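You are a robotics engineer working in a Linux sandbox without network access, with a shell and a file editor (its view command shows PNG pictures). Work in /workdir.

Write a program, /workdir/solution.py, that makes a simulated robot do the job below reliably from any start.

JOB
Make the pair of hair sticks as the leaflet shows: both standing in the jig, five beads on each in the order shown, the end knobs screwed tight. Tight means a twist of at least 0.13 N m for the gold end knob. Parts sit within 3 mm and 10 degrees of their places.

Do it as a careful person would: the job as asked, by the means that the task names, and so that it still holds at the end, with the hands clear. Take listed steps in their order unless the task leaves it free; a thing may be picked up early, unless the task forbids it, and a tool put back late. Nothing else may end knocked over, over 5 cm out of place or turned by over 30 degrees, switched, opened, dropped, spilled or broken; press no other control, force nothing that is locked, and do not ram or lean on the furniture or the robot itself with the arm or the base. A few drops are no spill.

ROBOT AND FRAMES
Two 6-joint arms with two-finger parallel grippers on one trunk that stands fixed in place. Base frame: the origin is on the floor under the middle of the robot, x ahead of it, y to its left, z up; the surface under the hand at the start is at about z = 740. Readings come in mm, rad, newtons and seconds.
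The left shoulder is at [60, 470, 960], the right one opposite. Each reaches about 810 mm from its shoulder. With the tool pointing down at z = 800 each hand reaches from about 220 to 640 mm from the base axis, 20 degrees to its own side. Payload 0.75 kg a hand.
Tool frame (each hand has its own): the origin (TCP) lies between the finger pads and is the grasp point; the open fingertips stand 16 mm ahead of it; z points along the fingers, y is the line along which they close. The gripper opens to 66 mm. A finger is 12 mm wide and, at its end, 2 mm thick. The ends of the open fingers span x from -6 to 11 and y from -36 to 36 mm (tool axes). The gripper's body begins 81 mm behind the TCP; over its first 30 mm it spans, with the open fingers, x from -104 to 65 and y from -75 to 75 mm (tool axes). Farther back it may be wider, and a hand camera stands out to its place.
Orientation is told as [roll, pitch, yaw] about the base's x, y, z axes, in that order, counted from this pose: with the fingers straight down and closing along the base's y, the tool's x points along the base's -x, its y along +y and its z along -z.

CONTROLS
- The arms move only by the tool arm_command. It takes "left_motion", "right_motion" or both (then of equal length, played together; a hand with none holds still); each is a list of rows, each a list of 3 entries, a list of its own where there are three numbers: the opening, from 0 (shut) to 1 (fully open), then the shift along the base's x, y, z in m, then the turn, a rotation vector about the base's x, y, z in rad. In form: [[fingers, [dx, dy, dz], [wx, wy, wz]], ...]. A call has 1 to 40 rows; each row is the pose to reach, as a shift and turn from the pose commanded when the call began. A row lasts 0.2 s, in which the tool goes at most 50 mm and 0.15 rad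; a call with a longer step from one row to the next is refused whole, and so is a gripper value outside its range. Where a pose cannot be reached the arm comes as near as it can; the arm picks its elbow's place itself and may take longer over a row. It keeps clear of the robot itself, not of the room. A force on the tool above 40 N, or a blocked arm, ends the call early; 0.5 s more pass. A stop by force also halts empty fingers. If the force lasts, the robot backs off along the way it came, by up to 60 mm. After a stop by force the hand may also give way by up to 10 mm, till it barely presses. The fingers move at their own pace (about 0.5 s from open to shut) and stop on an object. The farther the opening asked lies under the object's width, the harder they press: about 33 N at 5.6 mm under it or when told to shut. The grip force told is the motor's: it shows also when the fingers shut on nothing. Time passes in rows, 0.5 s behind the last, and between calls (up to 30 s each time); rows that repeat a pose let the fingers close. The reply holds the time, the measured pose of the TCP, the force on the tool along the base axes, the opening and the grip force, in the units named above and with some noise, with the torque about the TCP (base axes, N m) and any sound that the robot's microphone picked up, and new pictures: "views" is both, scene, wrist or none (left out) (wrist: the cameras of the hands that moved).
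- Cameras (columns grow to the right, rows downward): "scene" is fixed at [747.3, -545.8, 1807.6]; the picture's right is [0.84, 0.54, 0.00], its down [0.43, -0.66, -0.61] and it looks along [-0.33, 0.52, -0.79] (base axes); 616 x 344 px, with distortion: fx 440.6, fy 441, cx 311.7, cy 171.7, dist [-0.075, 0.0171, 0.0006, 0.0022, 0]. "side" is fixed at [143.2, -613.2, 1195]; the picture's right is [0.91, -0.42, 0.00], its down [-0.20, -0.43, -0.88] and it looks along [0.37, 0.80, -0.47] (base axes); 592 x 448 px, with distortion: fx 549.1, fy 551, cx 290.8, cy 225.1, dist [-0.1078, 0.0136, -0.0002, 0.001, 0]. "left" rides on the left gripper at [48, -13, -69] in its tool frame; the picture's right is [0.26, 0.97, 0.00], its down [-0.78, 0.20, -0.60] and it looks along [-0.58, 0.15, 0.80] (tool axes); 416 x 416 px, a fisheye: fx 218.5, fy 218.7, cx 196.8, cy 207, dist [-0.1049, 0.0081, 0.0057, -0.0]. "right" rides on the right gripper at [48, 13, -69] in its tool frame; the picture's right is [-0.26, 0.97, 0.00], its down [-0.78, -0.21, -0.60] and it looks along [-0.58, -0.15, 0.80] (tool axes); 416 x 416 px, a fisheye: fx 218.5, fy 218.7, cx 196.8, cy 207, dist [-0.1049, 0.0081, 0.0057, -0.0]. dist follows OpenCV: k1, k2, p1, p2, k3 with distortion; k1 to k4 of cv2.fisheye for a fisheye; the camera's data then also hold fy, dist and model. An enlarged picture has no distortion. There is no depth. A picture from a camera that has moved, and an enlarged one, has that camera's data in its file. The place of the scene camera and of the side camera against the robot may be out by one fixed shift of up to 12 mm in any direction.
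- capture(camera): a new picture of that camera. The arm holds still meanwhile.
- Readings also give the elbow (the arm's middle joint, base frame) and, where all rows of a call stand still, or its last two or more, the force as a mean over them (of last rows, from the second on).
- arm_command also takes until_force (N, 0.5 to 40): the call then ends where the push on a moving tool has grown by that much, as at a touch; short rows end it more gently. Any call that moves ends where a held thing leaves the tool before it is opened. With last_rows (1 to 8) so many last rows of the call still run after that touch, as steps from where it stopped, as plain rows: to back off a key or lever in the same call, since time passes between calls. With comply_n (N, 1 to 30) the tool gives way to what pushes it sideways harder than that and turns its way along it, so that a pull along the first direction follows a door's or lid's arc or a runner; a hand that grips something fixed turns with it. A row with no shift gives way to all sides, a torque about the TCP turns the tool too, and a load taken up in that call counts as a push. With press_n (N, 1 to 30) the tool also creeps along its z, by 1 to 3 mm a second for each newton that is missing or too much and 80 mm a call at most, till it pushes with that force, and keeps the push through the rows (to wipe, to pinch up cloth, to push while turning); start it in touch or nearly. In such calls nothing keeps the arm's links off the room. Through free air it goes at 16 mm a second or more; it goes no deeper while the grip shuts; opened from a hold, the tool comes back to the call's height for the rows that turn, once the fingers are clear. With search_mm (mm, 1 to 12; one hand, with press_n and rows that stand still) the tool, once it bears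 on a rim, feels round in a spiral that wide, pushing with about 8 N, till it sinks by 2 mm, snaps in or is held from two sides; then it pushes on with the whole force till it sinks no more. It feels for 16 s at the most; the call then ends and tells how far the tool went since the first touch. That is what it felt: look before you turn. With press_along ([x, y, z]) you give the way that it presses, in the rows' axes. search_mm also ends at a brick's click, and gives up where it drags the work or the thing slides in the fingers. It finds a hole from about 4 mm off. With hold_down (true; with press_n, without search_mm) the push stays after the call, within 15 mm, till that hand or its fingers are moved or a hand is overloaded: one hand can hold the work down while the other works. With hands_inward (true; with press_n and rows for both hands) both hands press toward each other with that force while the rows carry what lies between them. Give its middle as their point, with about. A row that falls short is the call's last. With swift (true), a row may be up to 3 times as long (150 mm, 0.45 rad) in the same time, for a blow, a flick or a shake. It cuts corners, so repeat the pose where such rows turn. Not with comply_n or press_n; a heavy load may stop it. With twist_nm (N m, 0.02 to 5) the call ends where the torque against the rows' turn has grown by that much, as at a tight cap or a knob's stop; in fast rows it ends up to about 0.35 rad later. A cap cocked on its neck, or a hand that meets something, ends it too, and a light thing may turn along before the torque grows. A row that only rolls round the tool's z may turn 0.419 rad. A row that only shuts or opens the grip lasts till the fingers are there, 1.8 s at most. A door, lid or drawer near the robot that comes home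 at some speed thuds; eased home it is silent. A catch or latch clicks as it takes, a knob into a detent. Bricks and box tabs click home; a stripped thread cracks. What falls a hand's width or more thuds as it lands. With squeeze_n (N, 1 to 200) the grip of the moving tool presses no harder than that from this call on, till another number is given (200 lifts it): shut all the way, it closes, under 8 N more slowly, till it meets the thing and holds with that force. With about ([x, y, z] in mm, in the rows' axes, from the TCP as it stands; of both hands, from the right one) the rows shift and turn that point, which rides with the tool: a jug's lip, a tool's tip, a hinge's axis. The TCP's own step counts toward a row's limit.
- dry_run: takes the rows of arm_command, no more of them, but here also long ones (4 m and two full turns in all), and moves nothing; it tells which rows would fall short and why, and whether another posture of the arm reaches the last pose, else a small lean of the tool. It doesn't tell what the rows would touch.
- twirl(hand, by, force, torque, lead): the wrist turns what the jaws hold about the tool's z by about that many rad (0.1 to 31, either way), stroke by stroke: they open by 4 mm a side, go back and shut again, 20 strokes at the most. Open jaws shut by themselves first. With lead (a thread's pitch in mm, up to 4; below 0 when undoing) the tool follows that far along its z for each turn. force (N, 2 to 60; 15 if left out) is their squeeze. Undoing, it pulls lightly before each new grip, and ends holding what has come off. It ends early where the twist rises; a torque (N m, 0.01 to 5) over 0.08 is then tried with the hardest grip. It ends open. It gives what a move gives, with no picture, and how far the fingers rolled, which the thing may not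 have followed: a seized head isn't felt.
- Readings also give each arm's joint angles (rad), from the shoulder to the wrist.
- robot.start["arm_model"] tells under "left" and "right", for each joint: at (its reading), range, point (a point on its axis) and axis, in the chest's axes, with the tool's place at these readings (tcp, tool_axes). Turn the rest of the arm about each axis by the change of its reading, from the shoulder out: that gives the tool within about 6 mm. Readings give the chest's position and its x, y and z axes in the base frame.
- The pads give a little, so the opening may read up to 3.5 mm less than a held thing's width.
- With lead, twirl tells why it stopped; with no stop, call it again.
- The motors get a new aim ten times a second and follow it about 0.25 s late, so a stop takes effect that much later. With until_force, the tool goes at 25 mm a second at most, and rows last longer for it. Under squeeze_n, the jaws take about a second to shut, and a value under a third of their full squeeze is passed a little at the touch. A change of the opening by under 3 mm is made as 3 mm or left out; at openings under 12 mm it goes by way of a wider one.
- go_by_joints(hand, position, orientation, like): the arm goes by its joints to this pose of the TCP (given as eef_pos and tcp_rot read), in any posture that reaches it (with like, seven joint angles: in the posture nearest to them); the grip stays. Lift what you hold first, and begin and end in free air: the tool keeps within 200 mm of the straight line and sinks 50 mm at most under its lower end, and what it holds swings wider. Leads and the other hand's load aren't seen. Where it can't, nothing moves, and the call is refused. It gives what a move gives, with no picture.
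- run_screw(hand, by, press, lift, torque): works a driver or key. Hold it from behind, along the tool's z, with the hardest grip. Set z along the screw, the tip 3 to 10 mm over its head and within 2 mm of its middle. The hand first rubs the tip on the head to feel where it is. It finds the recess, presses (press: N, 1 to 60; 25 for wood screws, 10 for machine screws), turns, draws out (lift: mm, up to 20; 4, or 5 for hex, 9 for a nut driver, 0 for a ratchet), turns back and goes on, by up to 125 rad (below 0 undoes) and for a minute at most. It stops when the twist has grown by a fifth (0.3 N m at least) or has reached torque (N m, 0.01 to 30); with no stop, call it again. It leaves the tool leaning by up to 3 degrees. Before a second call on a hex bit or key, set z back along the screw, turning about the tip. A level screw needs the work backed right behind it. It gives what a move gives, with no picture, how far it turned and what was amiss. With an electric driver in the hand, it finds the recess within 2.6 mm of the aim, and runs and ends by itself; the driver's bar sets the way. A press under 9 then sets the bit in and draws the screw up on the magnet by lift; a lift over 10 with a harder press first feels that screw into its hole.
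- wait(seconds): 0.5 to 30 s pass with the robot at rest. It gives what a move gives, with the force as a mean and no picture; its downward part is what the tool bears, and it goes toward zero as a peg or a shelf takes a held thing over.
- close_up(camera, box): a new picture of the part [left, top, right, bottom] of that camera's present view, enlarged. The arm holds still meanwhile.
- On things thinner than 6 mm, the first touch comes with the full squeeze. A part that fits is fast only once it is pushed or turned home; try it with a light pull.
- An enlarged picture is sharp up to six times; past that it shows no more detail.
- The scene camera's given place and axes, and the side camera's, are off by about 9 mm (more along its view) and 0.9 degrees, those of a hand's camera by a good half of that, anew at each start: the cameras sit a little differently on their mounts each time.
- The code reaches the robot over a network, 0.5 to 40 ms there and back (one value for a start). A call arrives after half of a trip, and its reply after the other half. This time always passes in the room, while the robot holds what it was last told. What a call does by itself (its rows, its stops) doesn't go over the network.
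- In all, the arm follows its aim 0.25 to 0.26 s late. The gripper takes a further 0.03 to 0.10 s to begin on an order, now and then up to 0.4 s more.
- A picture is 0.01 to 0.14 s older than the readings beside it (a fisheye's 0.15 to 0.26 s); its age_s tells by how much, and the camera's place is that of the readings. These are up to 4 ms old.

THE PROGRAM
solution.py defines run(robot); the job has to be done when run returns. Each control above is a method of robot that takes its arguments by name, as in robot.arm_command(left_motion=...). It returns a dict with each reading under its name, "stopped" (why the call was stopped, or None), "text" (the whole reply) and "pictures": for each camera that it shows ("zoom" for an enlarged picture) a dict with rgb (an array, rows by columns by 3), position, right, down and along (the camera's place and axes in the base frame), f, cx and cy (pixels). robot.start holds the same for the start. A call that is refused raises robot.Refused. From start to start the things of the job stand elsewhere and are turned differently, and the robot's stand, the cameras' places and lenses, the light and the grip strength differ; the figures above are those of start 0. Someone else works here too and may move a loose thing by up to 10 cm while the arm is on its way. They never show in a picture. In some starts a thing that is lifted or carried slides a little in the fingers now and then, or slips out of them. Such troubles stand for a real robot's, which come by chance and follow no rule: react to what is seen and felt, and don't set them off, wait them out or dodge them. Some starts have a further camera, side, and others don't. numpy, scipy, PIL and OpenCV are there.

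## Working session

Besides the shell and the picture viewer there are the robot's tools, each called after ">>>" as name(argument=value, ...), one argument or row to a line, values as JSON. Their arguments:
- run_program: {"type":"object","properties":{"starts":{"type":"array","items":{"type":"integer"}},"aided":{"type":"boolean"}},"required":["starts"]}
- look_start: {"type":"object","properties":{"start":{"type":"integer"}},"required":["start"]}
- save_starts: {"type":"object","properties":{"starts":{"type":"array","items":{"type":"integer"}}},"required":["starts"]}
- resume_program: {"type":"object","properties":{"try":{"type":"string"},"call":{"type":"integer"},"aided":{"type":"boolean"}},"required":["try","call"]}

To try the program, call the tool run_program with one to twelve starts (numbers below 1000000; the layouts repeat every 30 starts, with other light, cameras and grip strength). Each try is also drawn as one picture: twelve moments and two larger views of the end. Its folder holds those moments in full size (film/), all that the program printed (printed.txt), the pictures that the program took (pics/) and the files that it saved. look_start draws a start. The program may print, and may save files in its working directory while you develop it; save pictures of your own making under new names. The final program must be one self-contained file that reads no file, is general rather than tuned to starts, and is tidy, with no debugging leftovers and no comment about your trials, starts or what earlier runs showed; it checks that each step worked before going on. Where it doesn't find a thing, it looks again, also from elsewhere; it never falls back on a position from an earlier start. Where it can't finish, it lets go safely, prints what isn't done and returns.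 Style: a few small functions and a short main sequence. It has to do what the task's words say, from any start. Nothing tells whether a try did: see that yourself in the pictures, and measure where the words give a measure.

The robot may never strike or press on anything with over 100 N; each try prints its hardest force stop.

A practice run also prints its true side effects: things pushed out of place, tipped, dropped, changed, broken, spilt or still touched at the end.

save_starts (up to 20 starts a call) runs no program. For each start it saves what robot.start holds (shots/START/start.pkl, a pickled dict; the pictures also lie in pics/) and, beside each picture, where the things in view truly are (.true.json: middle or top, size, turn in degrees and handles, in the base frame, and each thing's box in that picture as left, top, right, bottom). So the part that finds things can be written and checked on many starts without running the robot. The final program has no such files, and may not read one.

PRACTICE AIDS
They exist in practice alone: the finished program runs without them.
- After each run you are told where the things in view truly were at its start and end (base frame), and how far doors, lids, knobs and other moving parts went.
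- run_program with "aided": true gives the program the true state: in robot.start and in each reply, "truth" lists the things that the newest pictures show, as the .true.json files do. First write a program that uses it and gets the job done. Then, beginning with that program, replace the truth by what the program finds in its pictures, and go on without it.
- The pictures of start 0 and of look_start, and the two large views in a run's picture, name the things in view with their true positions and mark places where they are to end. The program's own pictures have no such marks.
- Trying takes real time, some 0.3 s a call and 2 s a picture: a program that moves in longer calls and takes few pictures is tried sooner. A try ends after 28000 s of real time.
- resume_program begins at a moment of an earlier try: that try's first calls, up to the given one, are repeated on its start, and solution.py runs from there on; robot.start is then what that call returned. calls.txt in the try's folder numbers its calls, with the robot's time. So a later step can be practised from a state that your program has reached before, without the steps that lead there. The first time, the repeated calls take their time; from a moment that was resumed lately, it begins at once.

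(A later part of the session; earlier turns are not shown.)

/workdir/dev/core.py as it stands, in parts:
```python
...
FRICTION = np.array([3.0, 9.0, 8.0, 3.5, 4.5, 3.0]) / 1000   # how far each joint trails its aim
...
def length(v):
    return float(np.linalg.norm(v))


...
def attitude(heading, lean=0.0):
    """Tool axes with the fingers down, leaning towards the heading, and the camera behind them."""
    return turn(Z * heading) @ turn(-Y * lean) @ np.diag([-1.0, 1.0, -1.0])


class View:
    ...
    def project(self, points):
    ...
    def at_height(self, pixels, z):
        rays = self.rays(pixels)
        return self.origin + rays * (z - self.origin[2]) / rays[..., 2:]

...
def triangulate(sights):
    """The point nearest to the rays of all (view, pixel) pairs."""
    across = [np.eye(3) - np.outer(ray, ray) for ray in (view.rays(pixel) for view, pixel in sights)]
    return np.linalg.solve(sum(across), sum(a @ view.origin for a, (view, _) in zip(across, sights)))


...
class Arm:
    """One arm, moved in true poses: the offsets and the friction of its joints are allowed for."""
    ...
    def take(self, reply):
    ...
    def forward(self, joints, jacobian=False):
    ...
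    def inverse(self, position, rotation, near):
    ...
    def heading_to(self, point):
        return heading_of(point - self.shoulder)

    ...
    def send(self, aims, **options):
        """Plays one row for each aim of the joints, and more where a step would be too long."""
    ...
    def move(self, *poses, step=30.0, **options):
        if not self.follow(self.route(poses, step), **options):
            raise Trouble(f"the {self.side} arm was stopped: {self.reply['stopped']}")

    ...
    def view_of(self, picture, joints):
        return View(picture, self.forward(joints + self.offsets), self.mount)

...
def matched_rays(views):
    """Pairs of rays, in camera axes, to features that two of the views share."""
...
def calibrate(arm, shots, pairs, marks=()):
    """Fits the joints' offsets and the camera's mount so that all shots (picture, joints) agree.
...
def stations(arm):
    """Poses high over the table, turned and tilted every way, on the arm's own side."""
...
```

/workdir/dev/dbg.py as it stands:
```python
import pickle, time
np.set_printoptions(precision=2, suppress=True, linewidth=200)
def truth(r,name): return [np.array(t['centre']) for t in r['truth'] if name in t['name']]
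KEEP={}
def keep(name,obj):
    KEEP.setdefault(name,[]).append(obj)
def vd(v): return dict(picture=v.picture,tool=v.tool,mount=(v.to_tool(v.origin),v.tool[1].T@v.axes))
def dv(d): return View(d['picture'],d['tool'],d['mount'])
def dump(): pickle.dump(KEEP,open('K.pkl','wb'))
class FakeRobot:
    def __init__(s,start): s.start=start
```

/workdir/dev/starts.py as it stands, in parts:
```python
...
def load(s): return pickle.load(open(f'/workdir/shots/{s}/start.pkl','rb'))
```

View /workdir/tmp/m.png

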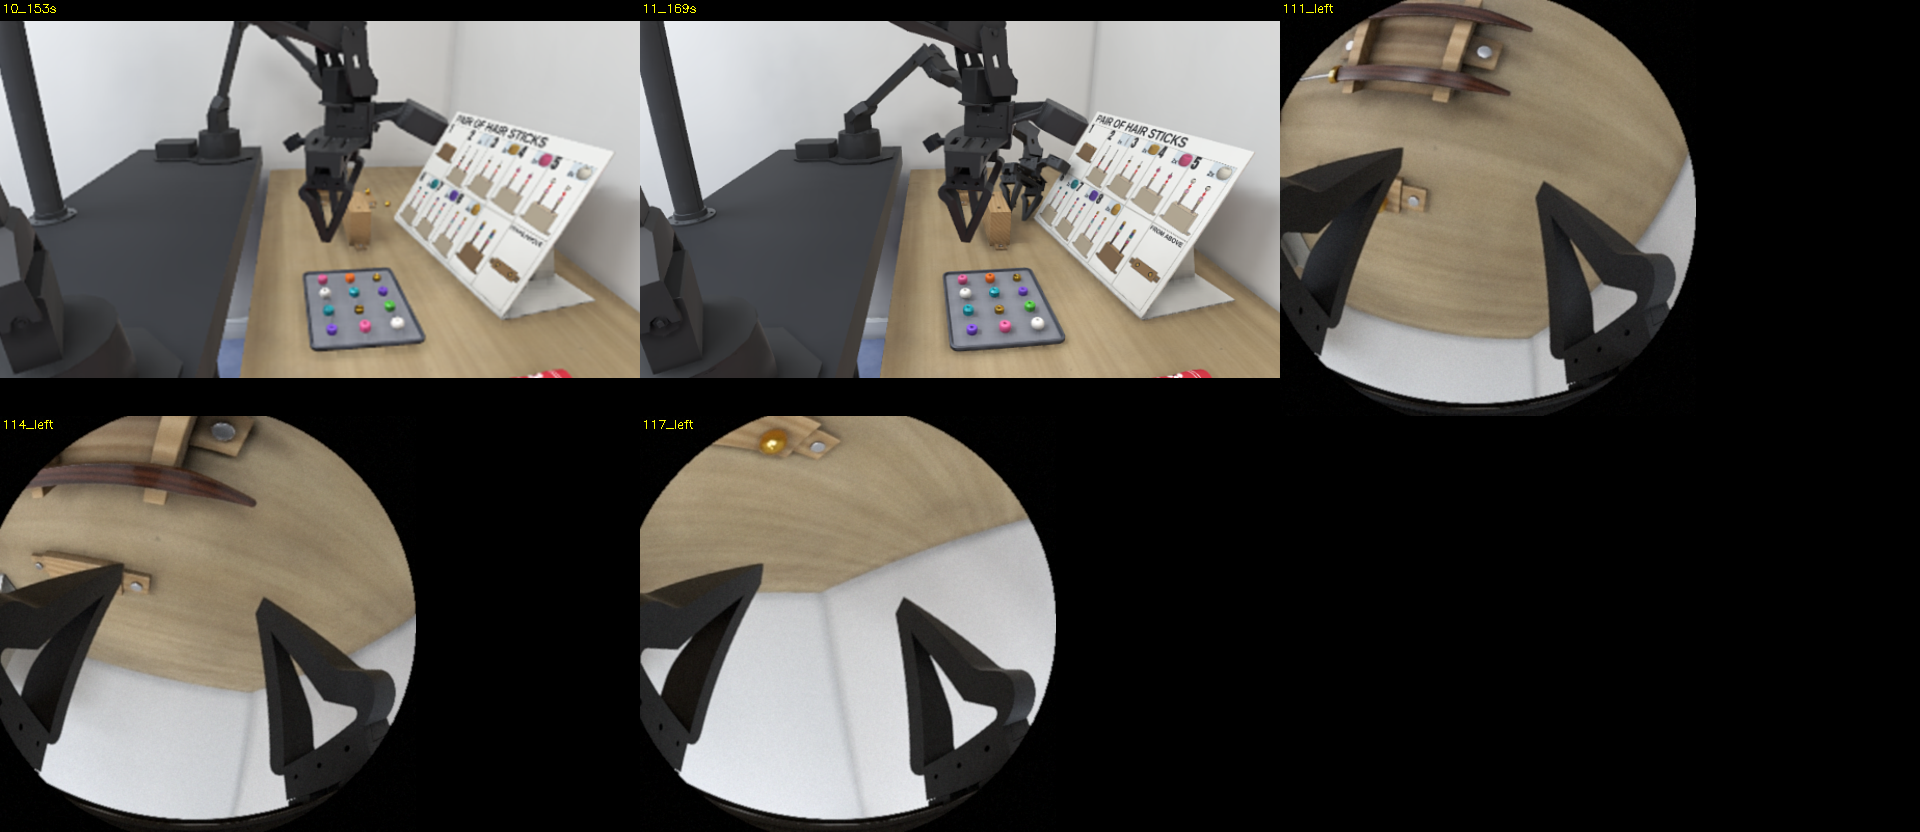

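```bash
cd /workdir; cat > tmp/a.py <<'E'
exec(open('dev/core.py').read()); exec(open('dev/dbg.py').read())
K=pickle.load(open('runs/009_start3/K.pkl','rb'))
A=Arm(FakeRobot(K['start'][0]),'left')
q=A.joints
for n in('slot','stick','knob'):
  for d in K[n][::2]:
    q=A.inverse(*d['tool'],A.zero); print(n,d['tool'][0],d['tool'][1][:,2],q)
v=[dv(d) for d in K['slot']]
print(v[1].at_height([(62,186),(189,153),(207,225),(85,263)],820))
print(v[3].at_height([(94,149),(259,147),(261,226),(97,227)],820))
print(v[3].at_height([(101,153),(252,151),(255,220),(104,220)],820))
v=[dv(d) for d in K['stick']]
print(v[1].at_height([(78,58),(58,165),(285,166),(280,198),(294,178)],765))
print(v[3].at_height([(77,137),(62,236),(250,240),(243,271),(256,255)],765))
print(triangulate([(v[1],(291,184)),(v[3],(253,259))]))
v=dv(K['knob'][0]); d=length(v.origin-[496,321,757]); print(d,v.focal, 140*d/v.focal[0], v.origin)
E
python3 tmp/a.py
```

```text
slot [444.68  42.76 873.22] [ 0.02 -0.01 -1.  ] [ 0.84  0.9   0.76 -0.01  1.47  0.35]
slot [417.49 115.68 847.77] [ 0.18 -0.04 -0.98] [ 0.82  0.55  1.51 -0.13  0.93  0.59]
stick [415.9  382.92 822.57] [ 0.02 -0.   -1.  ] [0.24 0.3  2.03 0.   0.8  0.23]
stick [416.65 381.7  800.39] [ 0.47 -0.01 -0.88] [ 0.32  0.24  2.39 -1.24  0.15  1.52]
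stick [489.2  340.05 856.86] [ 0.48  0.59 -0.65] [ 0.64  0.51  1.82 -1.04  1.08  1.69]
stick [489.2  340.05 856.86] [ 0.48  0.59 -0.65] [ 0.64  0.51  1.82 -1.04  1.08  1.69]
knob [383.99 304.5  774.47] [ 0.12 -0.18 -0.98] [ 0.41  0.36  2.19  0.29  0.42 -0.13]
[[406.21  28.64 820.  ]
 [406.4   41.04 820.  ]
 [412.39  40.93 820.  ]
 [412.82  28.41 820.  ]]
[[407.04 109.51 820.  ]
 [407.14 121.86 820.  ]
 [413.89 121.89 820.  ]
 [413.74 108.99 820.  ]]
[[407.38 110.   820.  ]
 [407.45 121.33 820.  ]
 [413.34 121.43 820.  ]
 [413.12 109.61 820.  ]]
[[371.36 368.02 765.  ]
 [382.05 367.97 765.  ]
 [375.23 394.28 765.  ]
 [378.53 394.87 765.  ]
 [376.12 395.76 765.  ]]
[[373.24 368.27 765.  ]
 [385.33 368.23 765.  ]
 [378.   394.54 765.  ]
 [382.21 395.69 765.  ]
 [379.59 396.36 765.  ]]
[376.3  394.19 772.55]
185.6012530368069 [1478.9 1478.9] 17.569934022011605 [328.33 321.48 836.6 ]
```

```bash
cd /workdir; cat > tmp/a.py <<'E'
exec(open('dev/core.py').read()); exec(open('dev/dbg.py').read())
K=pickle.load(open('runs/009_start3/K.pkl','rb'))
A=Arm(FakeRobot(K['start'][0]),'left'); A.told_mount,A.camera_shift=K['told'][0]; A.mount=A.told_mount; shots=K['shots'][0]
pairs=matched_rays([A.view_of(*s) for s in shots]); print(calibrate(A,shots,pairs))
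xs,ys=np.meshgrid(np.arange(250,700,1.),np.arange(-100,560,1.),indexing='ij'); P=np.dstack([xs,ys,xs*0+740])
ims=[]
for s in shots[:8]:
    v=A.view_of(*s); uv=np.float32(v.project(P)); g=np.log(np.float32(v.rgb).mean(2)+5)
    o=cv2.remap(g,uv[...,0],uv[...,1],cv2.INTER_LINEAR); h=cv2.GaussianBlur(o,(0,0),1.2)-cv2.GaussianBlur(o,(0,0),5)
    ims.append(np.uint8(np.clip(128+h*3000,0,255)))
cv2.imwrite('tmp/m.png',np.vstack([np.hstack([ims[1],ims[2]]),np.hstack([ims[4],ims[6]])]))
E
python3 tmp/a.py
```

```text
500
```

View /workdir/tmp/m.png

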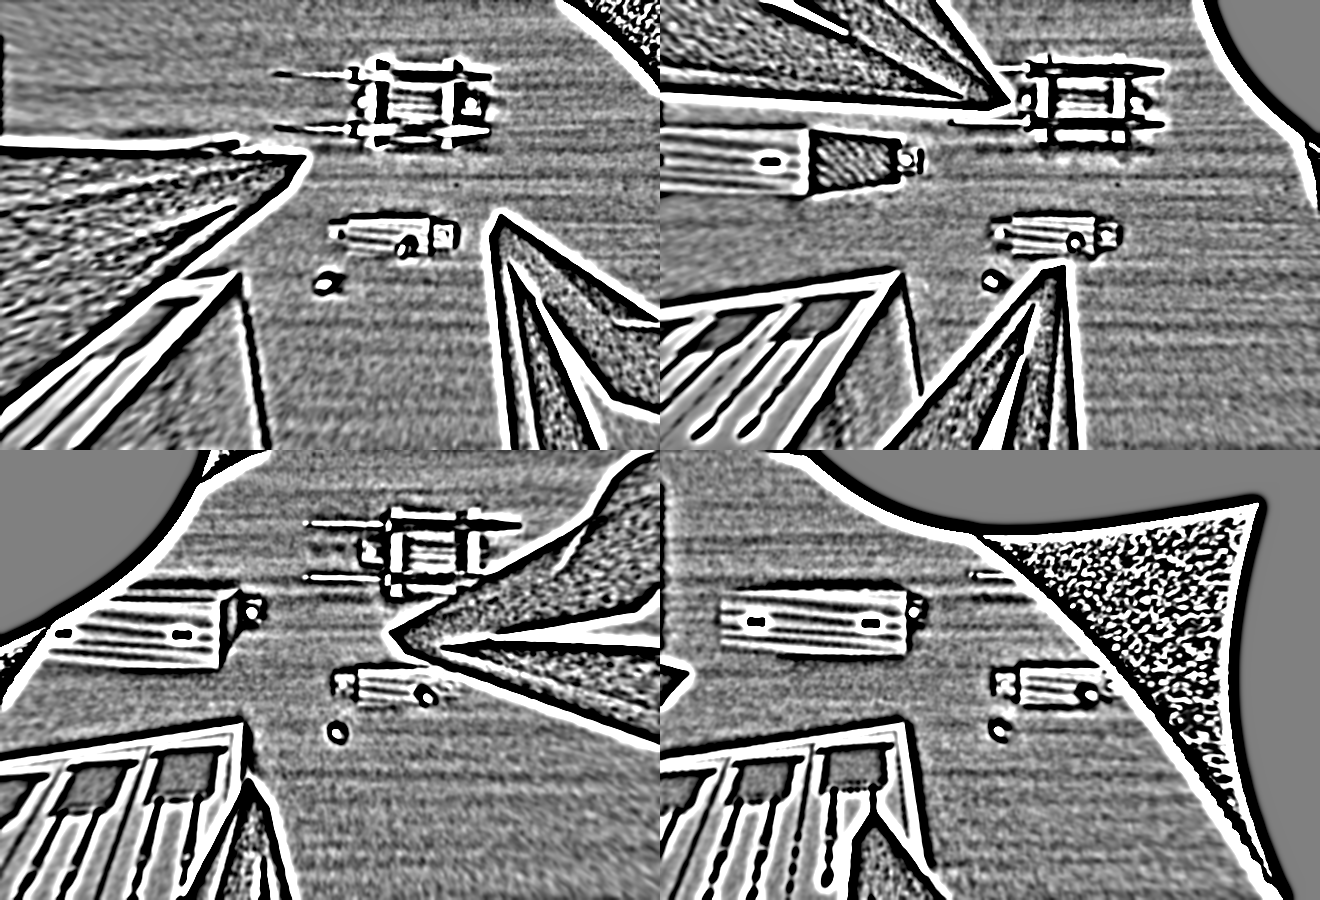

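```bash
cd /workdir; cat > dev/e5.py <<'E'
def run(robot):
    L=Arm(robot,'left'); Rr=Arm(robot,'right'); np.set_printoptions(precision=1)
    Rr.move(stations(Rr)[0])
    slot=np.array([464,42,820.]); R=attitude(L.heading_to(slot),0.35); p=slot+[0,0,135]
    L.move((slot+[0,0,150],R))
    q=L.inverse(p,R,L.joints); J=L.forward(q,True)[2]; rates=np.linalg.solve(J,np.r_[-Z,0,0,0]); d=np.where(rates>-1e-4,1.,-1.); print(rates*1000)
    out=open('log.txt','w')
    for name,back,shares,relax in (('long',0.035,[.5,1,1,.75,.5,.25,0,0],0),('long+relax',0.035,[.5,1,1,.75,.5,.25,0,0,0],1),('long+halfrelax',0.035,[.5,1,1,.75,.5,.25,0,0,0],.5),('quick',0.03,[1,1,1,0,0,0],0),('slow',0.03,[1,1,1]+list(np.linspace(1,0,16))+[0],0)):
        off=d*FRICTION+L.sag
        for i in range(8):
            L.send([q+off-d*back*s for s in shares]+([q+off-d*FRICTION*relax] if relax else []))
            e=L.joints-q; print(name,e*1000,L.position-p,end=' ',file=out)
            L.take(robot.wait(seconds=1)); print('then',L.position-p,file=out)
            if i<2: off=off-e
E
cat dev/core.py dev/dbg.py dev/e5.py > solution.py
```

```text
(no output)
```

>>> run_program(
  starts=[3],
  aided=true,
)

```text
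start 3: the program ran to its end; ended at 174 s after 82 calls; force stops 0; side effects: none; picture: runs/010_start3/film.png
truly, at the start (base frame, mm): brown hair stick middle [338.0, 302.0, 764.0], turned 0.0 degrees; gold spacer bead middle [381.0, -224.0, 748.0], turned -89.0 degrees; pink barrel bead middle [329.0, -134.0, 751.0], turned -89.0 degrees; white pearl bead middle [432.0, -269.0, 752.0], turned -89.0 degrees; teal faceted bead middle [380.0, -179.0, 751.0], turned -89.0 degrees; purple drum bead middle [332.0, -272.0, 749.0], turned -89.0 degrees; brown hair stick middle [386.0, 302.0, 764.0], turned 0.0 degrees; gold spacer bead middle [429.0, -131.0, 748.0], turned -89.0 degrees; pink barrel bead middle [382.0, -270.0, 751.0], turned -89.0 degrees; white pearl bead middle [330.0, -180.0, 752.0], turned -89.0 degrees; teal faceted bead middle [331.0, -226.0, 751.0], turned -89.0 degrees; purple drum bead middle [430.0, -177.0, 749.0], turned -89.0 degrees; gold end knob middle [496.0, 321.0, 757.0], turned -91.0 degrees; gold end knob middle [535.0, 240.0, 748.0], turned -22.0 degrees; orange barrel bead middle [379.0, -133.0, 751.0], turned -89.0 degrees; bead tray middle [380.0, -201.0, 744.0], turned -89.0 degrees
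truly, at the end (base frame, mm): brown hair stick middle [338.0, 302.0, 764.0], turned 0.0 degrees; gold spacer bead middle [381.0, -224.0, 748.0], turned -89.0 degrees; pink barrel bead middle [329.0, -134.0, 751.0], turned -89.0 degrees; white pearl bead middle [432.0, -269.0, 752.0], turned -89.0 degrees; teal faceted bead middle [380.0, -179.0, 751.0], turned -89.0 degrees; purple drum bead middle [332.0, -272.0, 749.0], turned -89.0 degrees; brown hair stick middle [386.0, 302.0, 764.0], turned 0.0 degrees; gold spacer bead middle [429.0, -131.0, 748.0], turned -89.0 degrees; pink barrel bead middle [382.0, -270.0, 751.0], turned -89.0 degrees; white pearl bead middle [330.0, -180.0, 752.0], turned -89.0 degrees; teal faceted bead middle [331.0, -226.0, 751.0], turned -89.0 degrees; purple drum bead middle [430.0, -177.0, 749.0], turned -89.0 degrees; gold end knob middle [496.0, 321.0, 757.0], turned -91.0 degrees; gold end knob middle [535.0, 240.0, 748.0], turned -22.0 degrees; leaflet middle [660.0, -42.0, 873.0], turned -80.0 degrees; green faceted bead middle [431.0, -223.0, 751.0], turned -89.0 degrees
[-0.   0.4  2.6  0.  -3.  -0. ]
```

```bash
cd /workdir; d=$(ls -d runs/*|tail -1); cat $d/log.txt
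```

```text
long [ 2.6  4.2 -5.3 -4.   2.   6. ] [-0.1 -1.1 -0.7] then [-0.4 -1.1 -1.5]
long [  2.2   5.5 -17.2  -6.    9.7   3.7] [ 1.1 -1.5  2.4] then [ 0.8 -1.4  1.7]
long [-2.3  5.8 16.1  6.8 -8.9 -6.1] [-1.2  1.5 -8.7] then [-1.7  1.1 -8.8]
long [ 0.1  5.3  6.   3.6 -1.2 -2.4] [-1.3  0.3 -5.2] then [-1.5  0.3 -5.5]
long [-0.3  4.8  2.2  3.5 -2.  -4.6] [-0.4 -0.2 -3.5] then [-0.6 -0.2 -3.9]
long [-2.2 -1.6 12.5  2.3 -4.9 -6.8] [-0.6  1.9 -3.3] then [-0.9  1.9 -3.8]
long [-1.3 -1.3  9.7  5.3 -4.4 -4.5] [-1.   0.8 -2.5] then [-1.2  0.9 -3.2]
long [-1.8 -0.2  8.9 -0.4 -0.7 -4.4] [-0.4  2.1 -3.1] then [-0.8  2.  -4.1]
long+relax [ 5.9  0.4  0.  -7.4  2.6  7.7] [-1.9 -1.1 -0.4] then [-1.7 -1.2  0. ]
long+relax [-3.3 -0.4  2.6  4.2 -3.2 -4. ] [ 0.9  0.8 -0.5] then [ 1.   0.8 -0.3]
long+relax [ 0.6  0.4 -5.  -2.4  1.6 -1.3] [ 0.6 -0.5  1.5] then [ 0.7 -0.5  1.6]
long+relax [ 1.6  2.1 -9.3 -5.   4.2  0.8] [ 0.8 -0.9  1.9] then [ 0.7 -0.9  1.6]
long+relax [  2.2   2.6 -10.8  -3.4   9.2   4.5] [-0.1 -0.9  1.8] then [-0.  -0.9  1.8]
long+relax [ -0.4   3.1 -11.3  -2.8   9.2  -0.1] [1.  0.  1.7] then [ 1.  -0.1  1.7]
long+relax [  1.1   3.6 -11.2  -2.6   8.6  -0.7] [ 0.4 -0.7  1.4] then [ 0.5 -0.7  1.4]
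long+relax [  2.    9.2 -21.7  -2.6  13.4   2. ] [ 0.9 -2.   1.6] then [ 0.8 -1.8  1.2]
long+halfrelax [ 4.4  9.8 -3.2 -5.3  3.5  1.7] [-1.2 -1.1 -4.8] then [-1.2 -1.3 -4.6]
long+halfrelax [ 1.5 -1.3  4.2 -3.5  0.1  4.8] [-0.8  0.5 -0.8] then [-0.5  0.   0.8]
long+halfrelax [  0.   -1.4 -15.5   3.3   8.9   1.4] [ 0.7 -1.6  5.9] then [ 0.9 -1.7  6. ]
long+halfrelax [-2.7 -1.5 -4.6  4.   0.2 -3.3] [ 1.3 -0.1  2.6] then [1.2 0.  2.3]
long+halfrelax [ 1.8 -1.5 -6.8  3.3  2.2  4. ] [-0.5 -1.9  3.2] then [-0.4 -1.9  2.9]
long+halfrelax [ -2.5   0.6 -17.1   4.6   7.5  -2.4] [ 2.  -1.2  5.4] then [ 1.9 -1.2  5. ]
long+halfrelax [ -2.1   6.7 -27.5   5.5  16.8  -2.4] [ 2.  -1.8  5. ] then [ 2.1 -1.8  5. ]
long+halfrelax [ -3.1   5.7 -17.2   3.7   6.5  -2.6] [ 2.5 -1.   2.5] then [ 2.4 -1.   2.4]
quick [  2.3   7.2 -14.5  -6.   10.4   3.7] [ 0.6 -1.   0.4] then [ 0.5 -1.1  0.2]
quick [ 1.8  8.2  4.5 -1.  -2.7  3.1] [-1.  -0.2 -6.3] then [-1.3 -0.1 -6.8]
quick [ 0.4  5.9 -8.  -2.   1.1  0.3] [ 1.1 -1.  -0.6] then [ 0.9 -1.  -1. ]
quick [ -0.9   4.6 -11.1  -0.7   5.5  -3.4] [ 1.4 -0.5  1. ] then [ 1.2 -0.4  0.5]
quick [-5.6  4.6 -6.8  4.8 -1.8 -8.3] [ 3.   0.4 -0.1] then [ 2.9  0.3 -0.2]
quick [ -6.9   4.3  12.7   4.4 -13.   -7.5] [ 2.1  2.5 -6.3] then [ 1.9  2.5 -6.6]
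quick [-3.5 -3.4 -3.6 -0.5  2.9 -4. ] [1.7 1.3 3.1] then [1.4 1.4 2.4]
quick [ 0.1 -4.9  6.2 -2.3 -4.3  1.1] [-0.1  0.6  0.9] then [-0.2  0.6  0.6]
slow [ 4.9  4.6 -1.8 -5.5  1.3  2.3] [-1.3 -1.4 -2.1] then [-1.3 -1.6 -2.2]
slow [ -0.1   4.3 -13.3  -2.5   8.    1.9] [ 1.3 -0.6  1.8] then [ 1.1 -0.6  1.3]
slow [ -0.5   6.5  16.5   2.4 -11.   -1.6] [-1.2  1.1 -9.1] then [-1.4  1.2 -9.4]
slow [-0.3  4.5 12.1  0.9 -8.6  3.1] [-0.7  0.8 -6.5] then [-0.9  0.8 -7. ]
slow [-1.5  4.4  9.6  2.8 -6.   0.2] [-0.4  1.  -5.7] then [-0.6  1.  -5.9]
slow [-0.7  1.8  9.3  3.2 -7.1 -1.1] [-0.6  0.4 -4. ] then [-0.8  0.4 -4.5]
slow [-2.7  3.   4.3  4.7 -2.3 -2.7] [ 0.2  0.9 -3.2] then [ 0.1  0.7 -3.4]
slow [-1.4  2.6 -0.9  5.7  1.3 -2.8] [-0.2 -0.1 -1.3] then [-0.4 -0.1 -1.7]
```

```bash
cd /workdir && ls -la . dev runs && cat dev/core.py
```

```text
.:
total 56
drwxr-xr-x  8 agent agent  4096 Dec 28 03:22 .
drwxr-xr-x 22 root  root   4096 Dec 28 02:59 ..
drwxr-xr-x  2 agent agent  4096 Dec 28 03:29 dev
drwxr-xr-x  2 agent agent  4096 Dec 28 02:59 pics
drwxr-xr-x 12 agent agent  4096 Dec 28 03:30 runs
drwxr-xr-x 32 agent agent  4096 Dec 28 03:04 shots
-rw-r--r--  1 agent agent 18238 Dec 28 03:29 solution.py
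drwxr-xr-x  3 agent agent  4096 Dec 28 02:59 start0
drwxr-xr-x  2 agent agent  4096 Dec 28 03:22 tmp

dev:
total 64
drwxr-xr-x 2 agent agent  4096 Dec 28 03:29 .
drwxr-xr-x 8 agent agent  4096 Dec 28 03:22 ..
-rw-r--r-- 1 agent agent 16706 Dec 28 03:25 core.py
-rw-r--r-- 1 agent agent   509 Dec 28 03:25 dbg.py
-rw-r--r-- 1 agent agent   738 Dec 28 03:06 e1.py
-rw-r--r-- 1 agent agent   552 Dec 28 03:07 e2.py
-rw-r--r-- 1 agent agent  1871 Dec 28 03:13 e3.py
-rw-r--r-- 1 agent agent  2255 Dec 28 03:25 e4.py
-rw-r--r-- 1 agent agent  1023 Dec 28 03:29 e5.py
-rw-r--r-- 1 agent agent  4448 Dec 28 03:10 lib0.py
-rw-r--r-- 1 agent agent   295 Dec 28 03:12 starts.py

runs:
total 48
drwxr-xr-x 12 agent agent 4096 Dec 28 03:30 .
drwxr-xr-x  8 agent agent 4096 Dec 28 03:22 ..
drwxr-xr-x  3 agent agent 4096 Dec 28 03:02 002_start1
drwxr-xr-x  4 agent agent 4096 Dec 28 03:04 004_start3
drwxr-xr-x  4 agent agent 4096 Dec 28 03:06 005_start0
drwxr-xr-x  4 agent agent 4096 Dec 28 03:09 006_start0
drwxr-xr-x  4 agent agent 4096 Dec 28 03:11 007_start1
drwxr-xr-x  4 agent agent 4096 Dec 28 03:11 007_start2
drwxr-xr-x  4 agent agent 4096 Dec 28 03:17 008_start0
drwxr-xr-x  4 agent agent 4096 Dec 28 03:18 008_start1
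drwxr-xr-x  4 agent agent 4096 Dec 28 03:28 009_start3
drwxr-xr-x  4 agent agent 4096 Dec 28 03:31 010_start3
import itertools

import cv2
import numpy as np
from scipy.optimize import least_squares
from scipy.spatial.transform import Rotation

# Lengths are in mm and angles in rad, in the base frame unless said otherwise.
X, Y, Z = np.eye(3)
TABLE = 740.0
FINGERTIP = 16.0            # from the TCP to the ends of the fingers
FULL_OPENING = 66.0
WRIST_REACH = 601.0         # from the shoulder to the wrist, with the elbow still bent a little
FRICTION = np.array([3.0, 9.0, 8.0, 3.5, 4.5, 3.0]) / 1000   # how far each joint trails its aim


class Trouble(Exception):
    """A step has not worked."""


# ---------------------------------------------------------------- geometry

def unit(v):
    v = np.asarray(v, float)
    return v / np.linalg.norm(v, axis=-1, keepdims=True)


def length(v):
    return float(np.linalg.norm(v))


def turn(vector):
    return cv2.Rodrigues(np.asarray(vector, float))[0]


def turn_between(start, end):
    return Rotation.from_matrix(end @ start.T).as_rotvec()


def nearest_rotation(matrix):
    u, _, vt = np.linalg.svd(matrix)
    return u @ vt


def level(heading):
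    return np.array([np.cos(heading), np.sin(heading), 0.0])


def heading_of(v):
    return float(np.arctan2(v[1], v[0]))


def attitude(heading, lean=0.0):
    """Tool axes with the fingers down, leaning towards the heading, and the camera behind them."""
    return turn(Z * heading) @ turn(-Y * lean) @ np.diag([-1.0, 1.0, -1.0])


class View:
    """A picture, with the true places of its camera and of the tool that carries it."""

    def __init__(self, picture, tool, mount):
        self.picture, self.rgb, self.tool = picture, picture["rgb"], tool
        self.origin, self.axes = tool[0] + tool[1] @ mount[0], tool[1] @ mount[1]
        self.focal = np.array([picture["f"], picture.get("fy", picture["f"])])
        self.middle = np.array([picture["cx"], picture["cy"]])
        self.fisheye = picture["dist"] if picture.get("model") == "fisheye" else None

    def bend(self, angle):
        return 1 + sum(k * angle ** (2 * i + 2) for i, k in enumerate(self.fisheye))

    def project(self, points):
        local = (np.asarray(points, float) - self.origin) @ self.axes
        across, along = local[..., :2], local[..., 2:]
        if self.fisheye is None:
            return across / np.maximum(along, 1e-3) * self.focal + self.middle
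        radius = np.linalg.norm(across, axis=-1, keepdims=True) + 1e-9
        angle = np.minimum(np.arctan2(radius, along), 1.7)
        return across / radius * angle * self.bend(angle) * self.focal + self.middle

    def rays(self, pixels):
        across = (np.asarray(pixels, float) - self.middle) / self.focal
        radius = np.linalg.norm(across, axis=-1, keepdims=True) + 1e-9
        angle = np.arctan(radius)
        if self.fisheye is not None:
            for _ in range(20):
                angle = radius / self.bend(angle)
        return np.concatenate([across / radius * np.sin(angle), np.cos(angle)], -1) @ self.axes.T

    def at_height(self, pixels, z):
        rays = self.rays(pixels)
        return self.origin + rays * (z - self.origin[2]) / rays[..., 2:]

    def to_tool(self, points):
        return (points - self.tool[0]) @ self.tool[1]

    def from_tool(self, points):
        return self.tool[0] + points @ self.tool[1].T


def triangulate(sights):
    """The point nearest to the rays of all (view, pixel) pairs."""
    across = [np.eye(3) - np.outer(ray, ray) for ray in (view.rays(pixel) for view, pixel in sights)]
    return np.linalg.solve(sum(across), sum(a @ view.origin for a, (view, _) in zip(across, sights)))


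# ---------------------------------------------------------------- arms

class Arm:
    """One arm, moved in true poses: the offsets and the friction of its joints are allowed for."""

    JOINTS = [0, 1, 3, 4, 5, 6]

    def __init__(self, robot, side):
        self.robot, self.side = robot, side
        start, model = robot.start, robot.start["arm_model"][side]
        chest, origin = np.array(start["chest axes"]).T, np.array(start["chest position"])
        self.zero, self.limits, points, axes = (
            np.array(model[key])[self.JOINTS] for key in ("at", "range", "point", "axis"))
        self.points, self.axes = origin + points @ chest.T, unit(axes @ chest.T)
        self.home = origin + chest @ model["tcp"], nearest_rotation(chest @ np.array(model["tool_axes"]).T)
        self.shoulder = self.points[1]
        self.hand_length = length(self.home[0] - self.points[4])
        self.offsets = np.zeros(6)      # true joint angles less the readings
        self.sag = np.zeros(6)          # how far the aim lies beyond the joints at rest
        self.lens = start["pictures"][side]
        self.camera_shift = np.zeros(3)
        self.take(start)
        self.aim = self.joints.copy()
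        self.opening = self.width
        position, axes = self.forward(self.joints)
        self.told_mount = self.mount = (
            (self.lens["position"] - position) @ axes, axes.T @ self.camera_axes(self.lens))

    def take(self, reply):
        self.reply = reply
        rotation = Rotation.from_euler("xyz", reply[self.side + "_tcp_rot"]).as_matrix() @ attitude(0)
        rough = np.array(reply[self.side + "_joint angles"])[self.JOINTS]
        self.joints = self.inverse(np.array(reply[self.side + "_eef_pos"]), rotation, rough)
        self.width = reply[self.side + "_gripper_width"]
        self.force = np.array(reply[self.side + "_wrist_force"])
        return reply

    def forward(self, joints, jacobian=False):
        rotation, shift, axes, points = np.eye(3), np.zeros(3), [], []
        for axis, point, angle in zip(self.axes, self.points, joints - self.zero):
            axes.append(rotation @ axis)
            points.append(rotation @ point + shift)
            step = turn(axis * angle)
            rotation, shift = rotation @ step, shift + rotation @ (point - step @ point)
        position = rotation @ self.home[0] + shift
        if not jacobian:
            return position, rotation @ self.home[1]
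        axes = np.array(axes)
        return position, rotation @ self.home[1], np.vstack([np.cross(axes, position - points).T, axes.T])

    def inverse(self, position, rotation, near):
        joints = np.array(near, float)
        for _ in range(60):
            at, axes, jacobian = self.forward(joints, jacobian=True)
            step = np.linalg.lstsq(jacobian, np.r_[position - at, turn_between(axes, rotation)], rcond=None)[0]
            joints += step * min(1.0, 0.2 / (abs(step).max() + 1e-12))
            if abs(step).max() < 1e-6:
                return joints
        raise Trouble(f"the {self.side} arm cannot reach {np.round(position)}")

    @property
    def pose(self):
        return self.forward(self.joints + self.offsets)

    @property
    def position(self):
        return self.pose[0]

    @property
    def rotation(self):
        return self.pose[1]

    def heading_to(self, point):
        return heading_of(point - self.shoulder)

    def reaches(self, position, rotation, margin=0.0):
        wrist = position - self.hand_length * rotation[:, 2]
        return 200 < length(wrist - self.shoulder) < WRIST_REACH - margin

    def send(self, aims, **options):
        """Plays one row for each aim of the joints, and more where a step would be too long."""
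        steps = []
        for aim in aims:
            last = steps[-1] if steps else self.aim
            (p0, r0), (p1, r1) = self.forward(last), self.forward(aim)
            count = int(max(length(p1 - p0) / 44, length(turn_between(r0, r1)) / 0.135)) + 1
            steps += [last + (aim - last) * (i + 1) / count for i in range(count)]
        for first in range(0, len(steps), 40):
            position, rotation = self.forward(self.aim)
            rows = [[min(1.0, self.opening / FULL_OPENING), ((p - position) / 1000).tolist(),
                     turn_between(rotation, r).tolist()] for p, r in map(self.forward, steps[first:first + 40])]
            self.take(self.robot.arm_command(**{self.side + "_motion": rows}, **options))
            self.aim = steps[first:first + 40][-1]
            if self.reply["stopped"]:
                self.aim = self.joints + self.sag
                return False
        return True

    def follow(self, path, free=True, **options):
        """Leads the joints along a path of true angles, each aimed ahead by its friction."""
        path = np.array(path) - self.offsets
        lead = np.clip((self.aim - self.sag - self.joints) / FRICTION, -1, 1)
        aims = []
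        for last, joints in zip([self.joints, *path], path):
            lead = np.clip(lead + (joints - last) / 0.0007, -1, 1)
            aims.append(joints + self.sag + lead * FRICTION)
        if not self.send(aims + [aims[-1]] * 2 + [path[-1] + self.sag], **options):
            return False
        if free:
            self.sag = self.sag + np.where(abs(lead) > 0.99, path[-1] - self.joints, 0)
        return True

    def route(self, poses, step):
        """Joint angles along straight lines from here through the poses."""
        path, (p0, r0) = [self.joints + self.offsets], self.pose
        for p1, r1 in poses:
            swing = turn_between(r0, r1)
            count = int(max(length(p1 - p0) / step, length(swing) / min(0.12, step / 100))) + 1
            for share in np.arange(1, count + 1) / count:
                path.append(self.inverse(p0 + (p1 - p0) * share, turn(swing * share) @ r0, path[-1]))
            p0, r0 = p1, r1
        if np.any(np.array(path[1:]) < self.limits[:, 0]) or np.any(np.array(path[1:]) > self.limits[:, 1]):
            raise Trouble(f"the way of the {self.side} arm passes a joint's stop")
        return path[1:]

    def move(self, *poses, step=30.0, **options):
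        if not self.follow(self.route(poses, step), **options):
            raise Trouble(f"the {self.side} arm was stopped: {self.reply['stopped']}")

    def settle(self, position, rotation, within=0.6, onward=-Z, tries=6):
        """Comes to a pose by short run-ups, every joint turning as it will on the way onward."""
        target = self.inverse(position, rotation, self.joints + self.offsets)
        jacobian = self.forward(target, jacobian=True)[2]
        rates = np.linalg.solve(jacobian, np.r_[onward, 0, 0, 0])
        run_up = 3.0 * rates + np.where(rates > -1e-4, 0.003, -0.003)
        for _ in range(tries):
            if length(self.position - position) < within and length(turn_between(self.rotation, rotation)) < 0.02:
                return
            start = self.route([self.forward(target - run_up)], 10.0)
            if not self.follow(start + [target - run_up * share for share in (1, 0.5, 0)]):
                raise Trouble(f"the {self.side} arm was stopped: {self.reply['stopped']}")

    def grip(self, opening, **options):
        self.opening = max(0.0, opening)
        self.send([self.aim] * 3, **options)

    @staticmethod
    def camera_axes(picture):
        return nearest_rotation(np.array([picture["right"], picture["down"], picture["along"]]).T)

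    def joints_in(self, picture, near):
        """The joint readings that a picture was taken with."""
        axes = self.camera_axes(picture) @ self.told_mount[1].T
        return self.inverse(picture["position"] - self.camera_shift - axes @ self.told_mount[0], axes, near)

    def view_of(self, picture, joints):
        return View(picture, self.forward(joints + self.offsets), self.mount)

    def look(self):
        picture = self.robot.capture(camera=self.side)["pictures"][self.side]
        return self.view_of(picture, self.joints_in(picture, self.joints))

    def look_closely(self, point, radius):
        """An enlarged picture of what lies within the radius of a point."""
        wide = self.view_of(self.lens, self.joints)
        middle = wide.project(point)
        half = max(24.0, radius / length(point - wide.origin) * wide.focal[0])
        size = np.array(wide.rgb.shape[1::-1])
        low = np.clip(middle - half, 0, size - 2 * half)
        picture = self.robot.close_up(camera=self.side, box=[int(v) for v in (*low, *(low + 2 * half))])["pictures"]["zoom"]
        return self.view_of(picture, self.joints_in(picture, self.joints))


# ---------------------------------------------------------------- calibration

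def matched_rays(views):
    """Pairs of rays, in camera axes, to features that two of the views share."""
    greys = [cv2.resize(cv2.cvtColor(view.rgb, cv2.COLOR_RGB2GRAY), None, fx=2, fy=2,
                        interpolation=cv2.INTER_CUBIC) for view in views]
    brightest = np.percentile(greys, 80, axis=0)
    scenery = cv2.erode(np.uint8(brightest > 0.5 * np.percentile(brightest, 80)), np.ones((15, 15)))
    sift, features = cv2.SIFT_create(1500, contrastThreshold=0.015, enable_precise_upscale=True), []
    for view, grey in zip(views, greys):
        points, looks = sift.detectAndCompute(grey, scenery)
        features.append((view.rays([np.array(p.pt) / 2 - 0.25 for p in points]) @ view.axes, looks))
    pairs = [(i, j, *features[i][0][best.queryIdx], *features[j][0][best.trainIdx])
             for i, j in itertools.combinations(range(len(views)), 2)
             for best, second in cv2.BFMatcher().knnMatch(features[i][1], features[j][1], k=2)
             if best.distance < 0.7 * second.distance]
    pairs = np.array(pairs).reshape(-1, 8)
    return pairs[np.sum(pairs[:, 2:5] * pairs[:, 5:], axis=1) < np.cos(0.02)]


def calibrate(arm, shots, pairs, marks=()):
    """Fits the joints' offsets and the camera's mount so that all shots (picture, joints) agree.

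    A mark is the known height of a point with the (shot, pixel) pairs in which it is seen.
    """
    first, second = pairs[:, 0].astype(int), pairs[:, 1].astype(int)
    spread = np.r_[1e-4, 0.01, 0.01, 0.06, 0.06, 0.06, [5.0] * 3, [0.008] * 3]

    def adopt(values):
        values = values * spread
        arm.offsets = values[:6]
        arm.mount = arm.told_mount[0] + values[6:9], turn(values[9:]) @ arm.told_mount[1]
        return [arm.view_of(*shot) for shot in shots]

    def gaps(views):
        origins, axes = np.array([v.origin for v in views]), np.array([v.axes for v in views])
        a = np.einsum("nij,nj->ni", axes[first], pairs[:, 2:5])
        b = np.einsum("nij,nj->ni", axes[second], pairs[:, 5:])
        base = unit(origins[second] - origins[first])
        return np.sum(np.cross(a, b) * base, 1) / np.sqrt(np.sum(np.cross(a, base) ** 2 + np.cross(b, base) ** 2, 1))

    def misfit(values, scale):
        views, errors = adopt(values), []
        for height, sights in marks:
            places = np.array([views[shot].at_height(pixel, height) for shot, pixel in sights])
            errors += list((places - np.median(places, axis=0))[:, :2].ravel() / 0.5)
        errors, misses = np.array(errors), gaps(views) / scale
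        return np.r_[np.sign(misses) * np.sqrt(np.log1p(misses ** 2)),
                     5 * np.sign(errors) * np.sqrt(np.log1p(errors ** 2)), 2 * values]

    values = np.zeros(12)
    for scale in (0.02, 0.005, 0.0015):
        values = least_squares(misfit, values, args=(scale,), max_nfev=25).x
    return int(np.sum(abs(gaps(adopt(values))) < 0.002))


def survey(arm, stations):
    """Takes a picture at each station; returns the shots (picture, joints)."""
    pictures, joints = [], []
    for pose in stations:
        arm.move(pose)
        arm.take(arm.robot.wait(seconds=0.5))
        pictures.append(arm.look().picture)
        joints.append(arm.joints)
    poses = [arm.forward(j) for j in joints]
    fit = np.linalg.lstsq(np.vstack([np.c_[axes, np.eye(3)] for _, axes in poses]),
                          np.hstack([p["position"] - at for p, (at, _) in zip(pictures, poses)]), rcond=None)[0]
    arm.told_mount = fit[:3], nearest_rotation(sum(axes.T @ arm.camera_axes(p) for p, (_, axes) in zip(pictures, poses)))
    arm.camera_shift = fit[3:]
    return [(picture, arm.joints_in(picture, near)) for picture, near in zip(pictures, joints)]


def stations(arm):
    """Poses high over the table, turned and tilted every way, on the arm's own side."""
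    side = np.sign(arm.shoulder[1])
    table = [(330, 330, 950, 0.3, 0.0, 0.0), (400, 400, 900, -0.5, 0.1, 0.3), (430, 300, 900, -1.3, -0.2, 0.0),
             (330, 260, 910, -0.9, 0.5, -0.3), (420, 200, 920, 0.6, 0.1, 0.35), (380, 150, 900, 0.0, 0.55, 0.0),
             (440, 90, 950, -0.7, 0.25, 0.0), (350, 80, 930, -1.5, 0.0, 0.25), (330, 130, 970, -0.3, -0.3, -0.2),
             (300, 200, 900, 0.1, 0.2, -0.35)]
    return [(np.array([x, side * y, z]), attitude(side * heading, lean) @ turn(X * side * roll))
            for x, y, z, heading, lean, roll in table]
```

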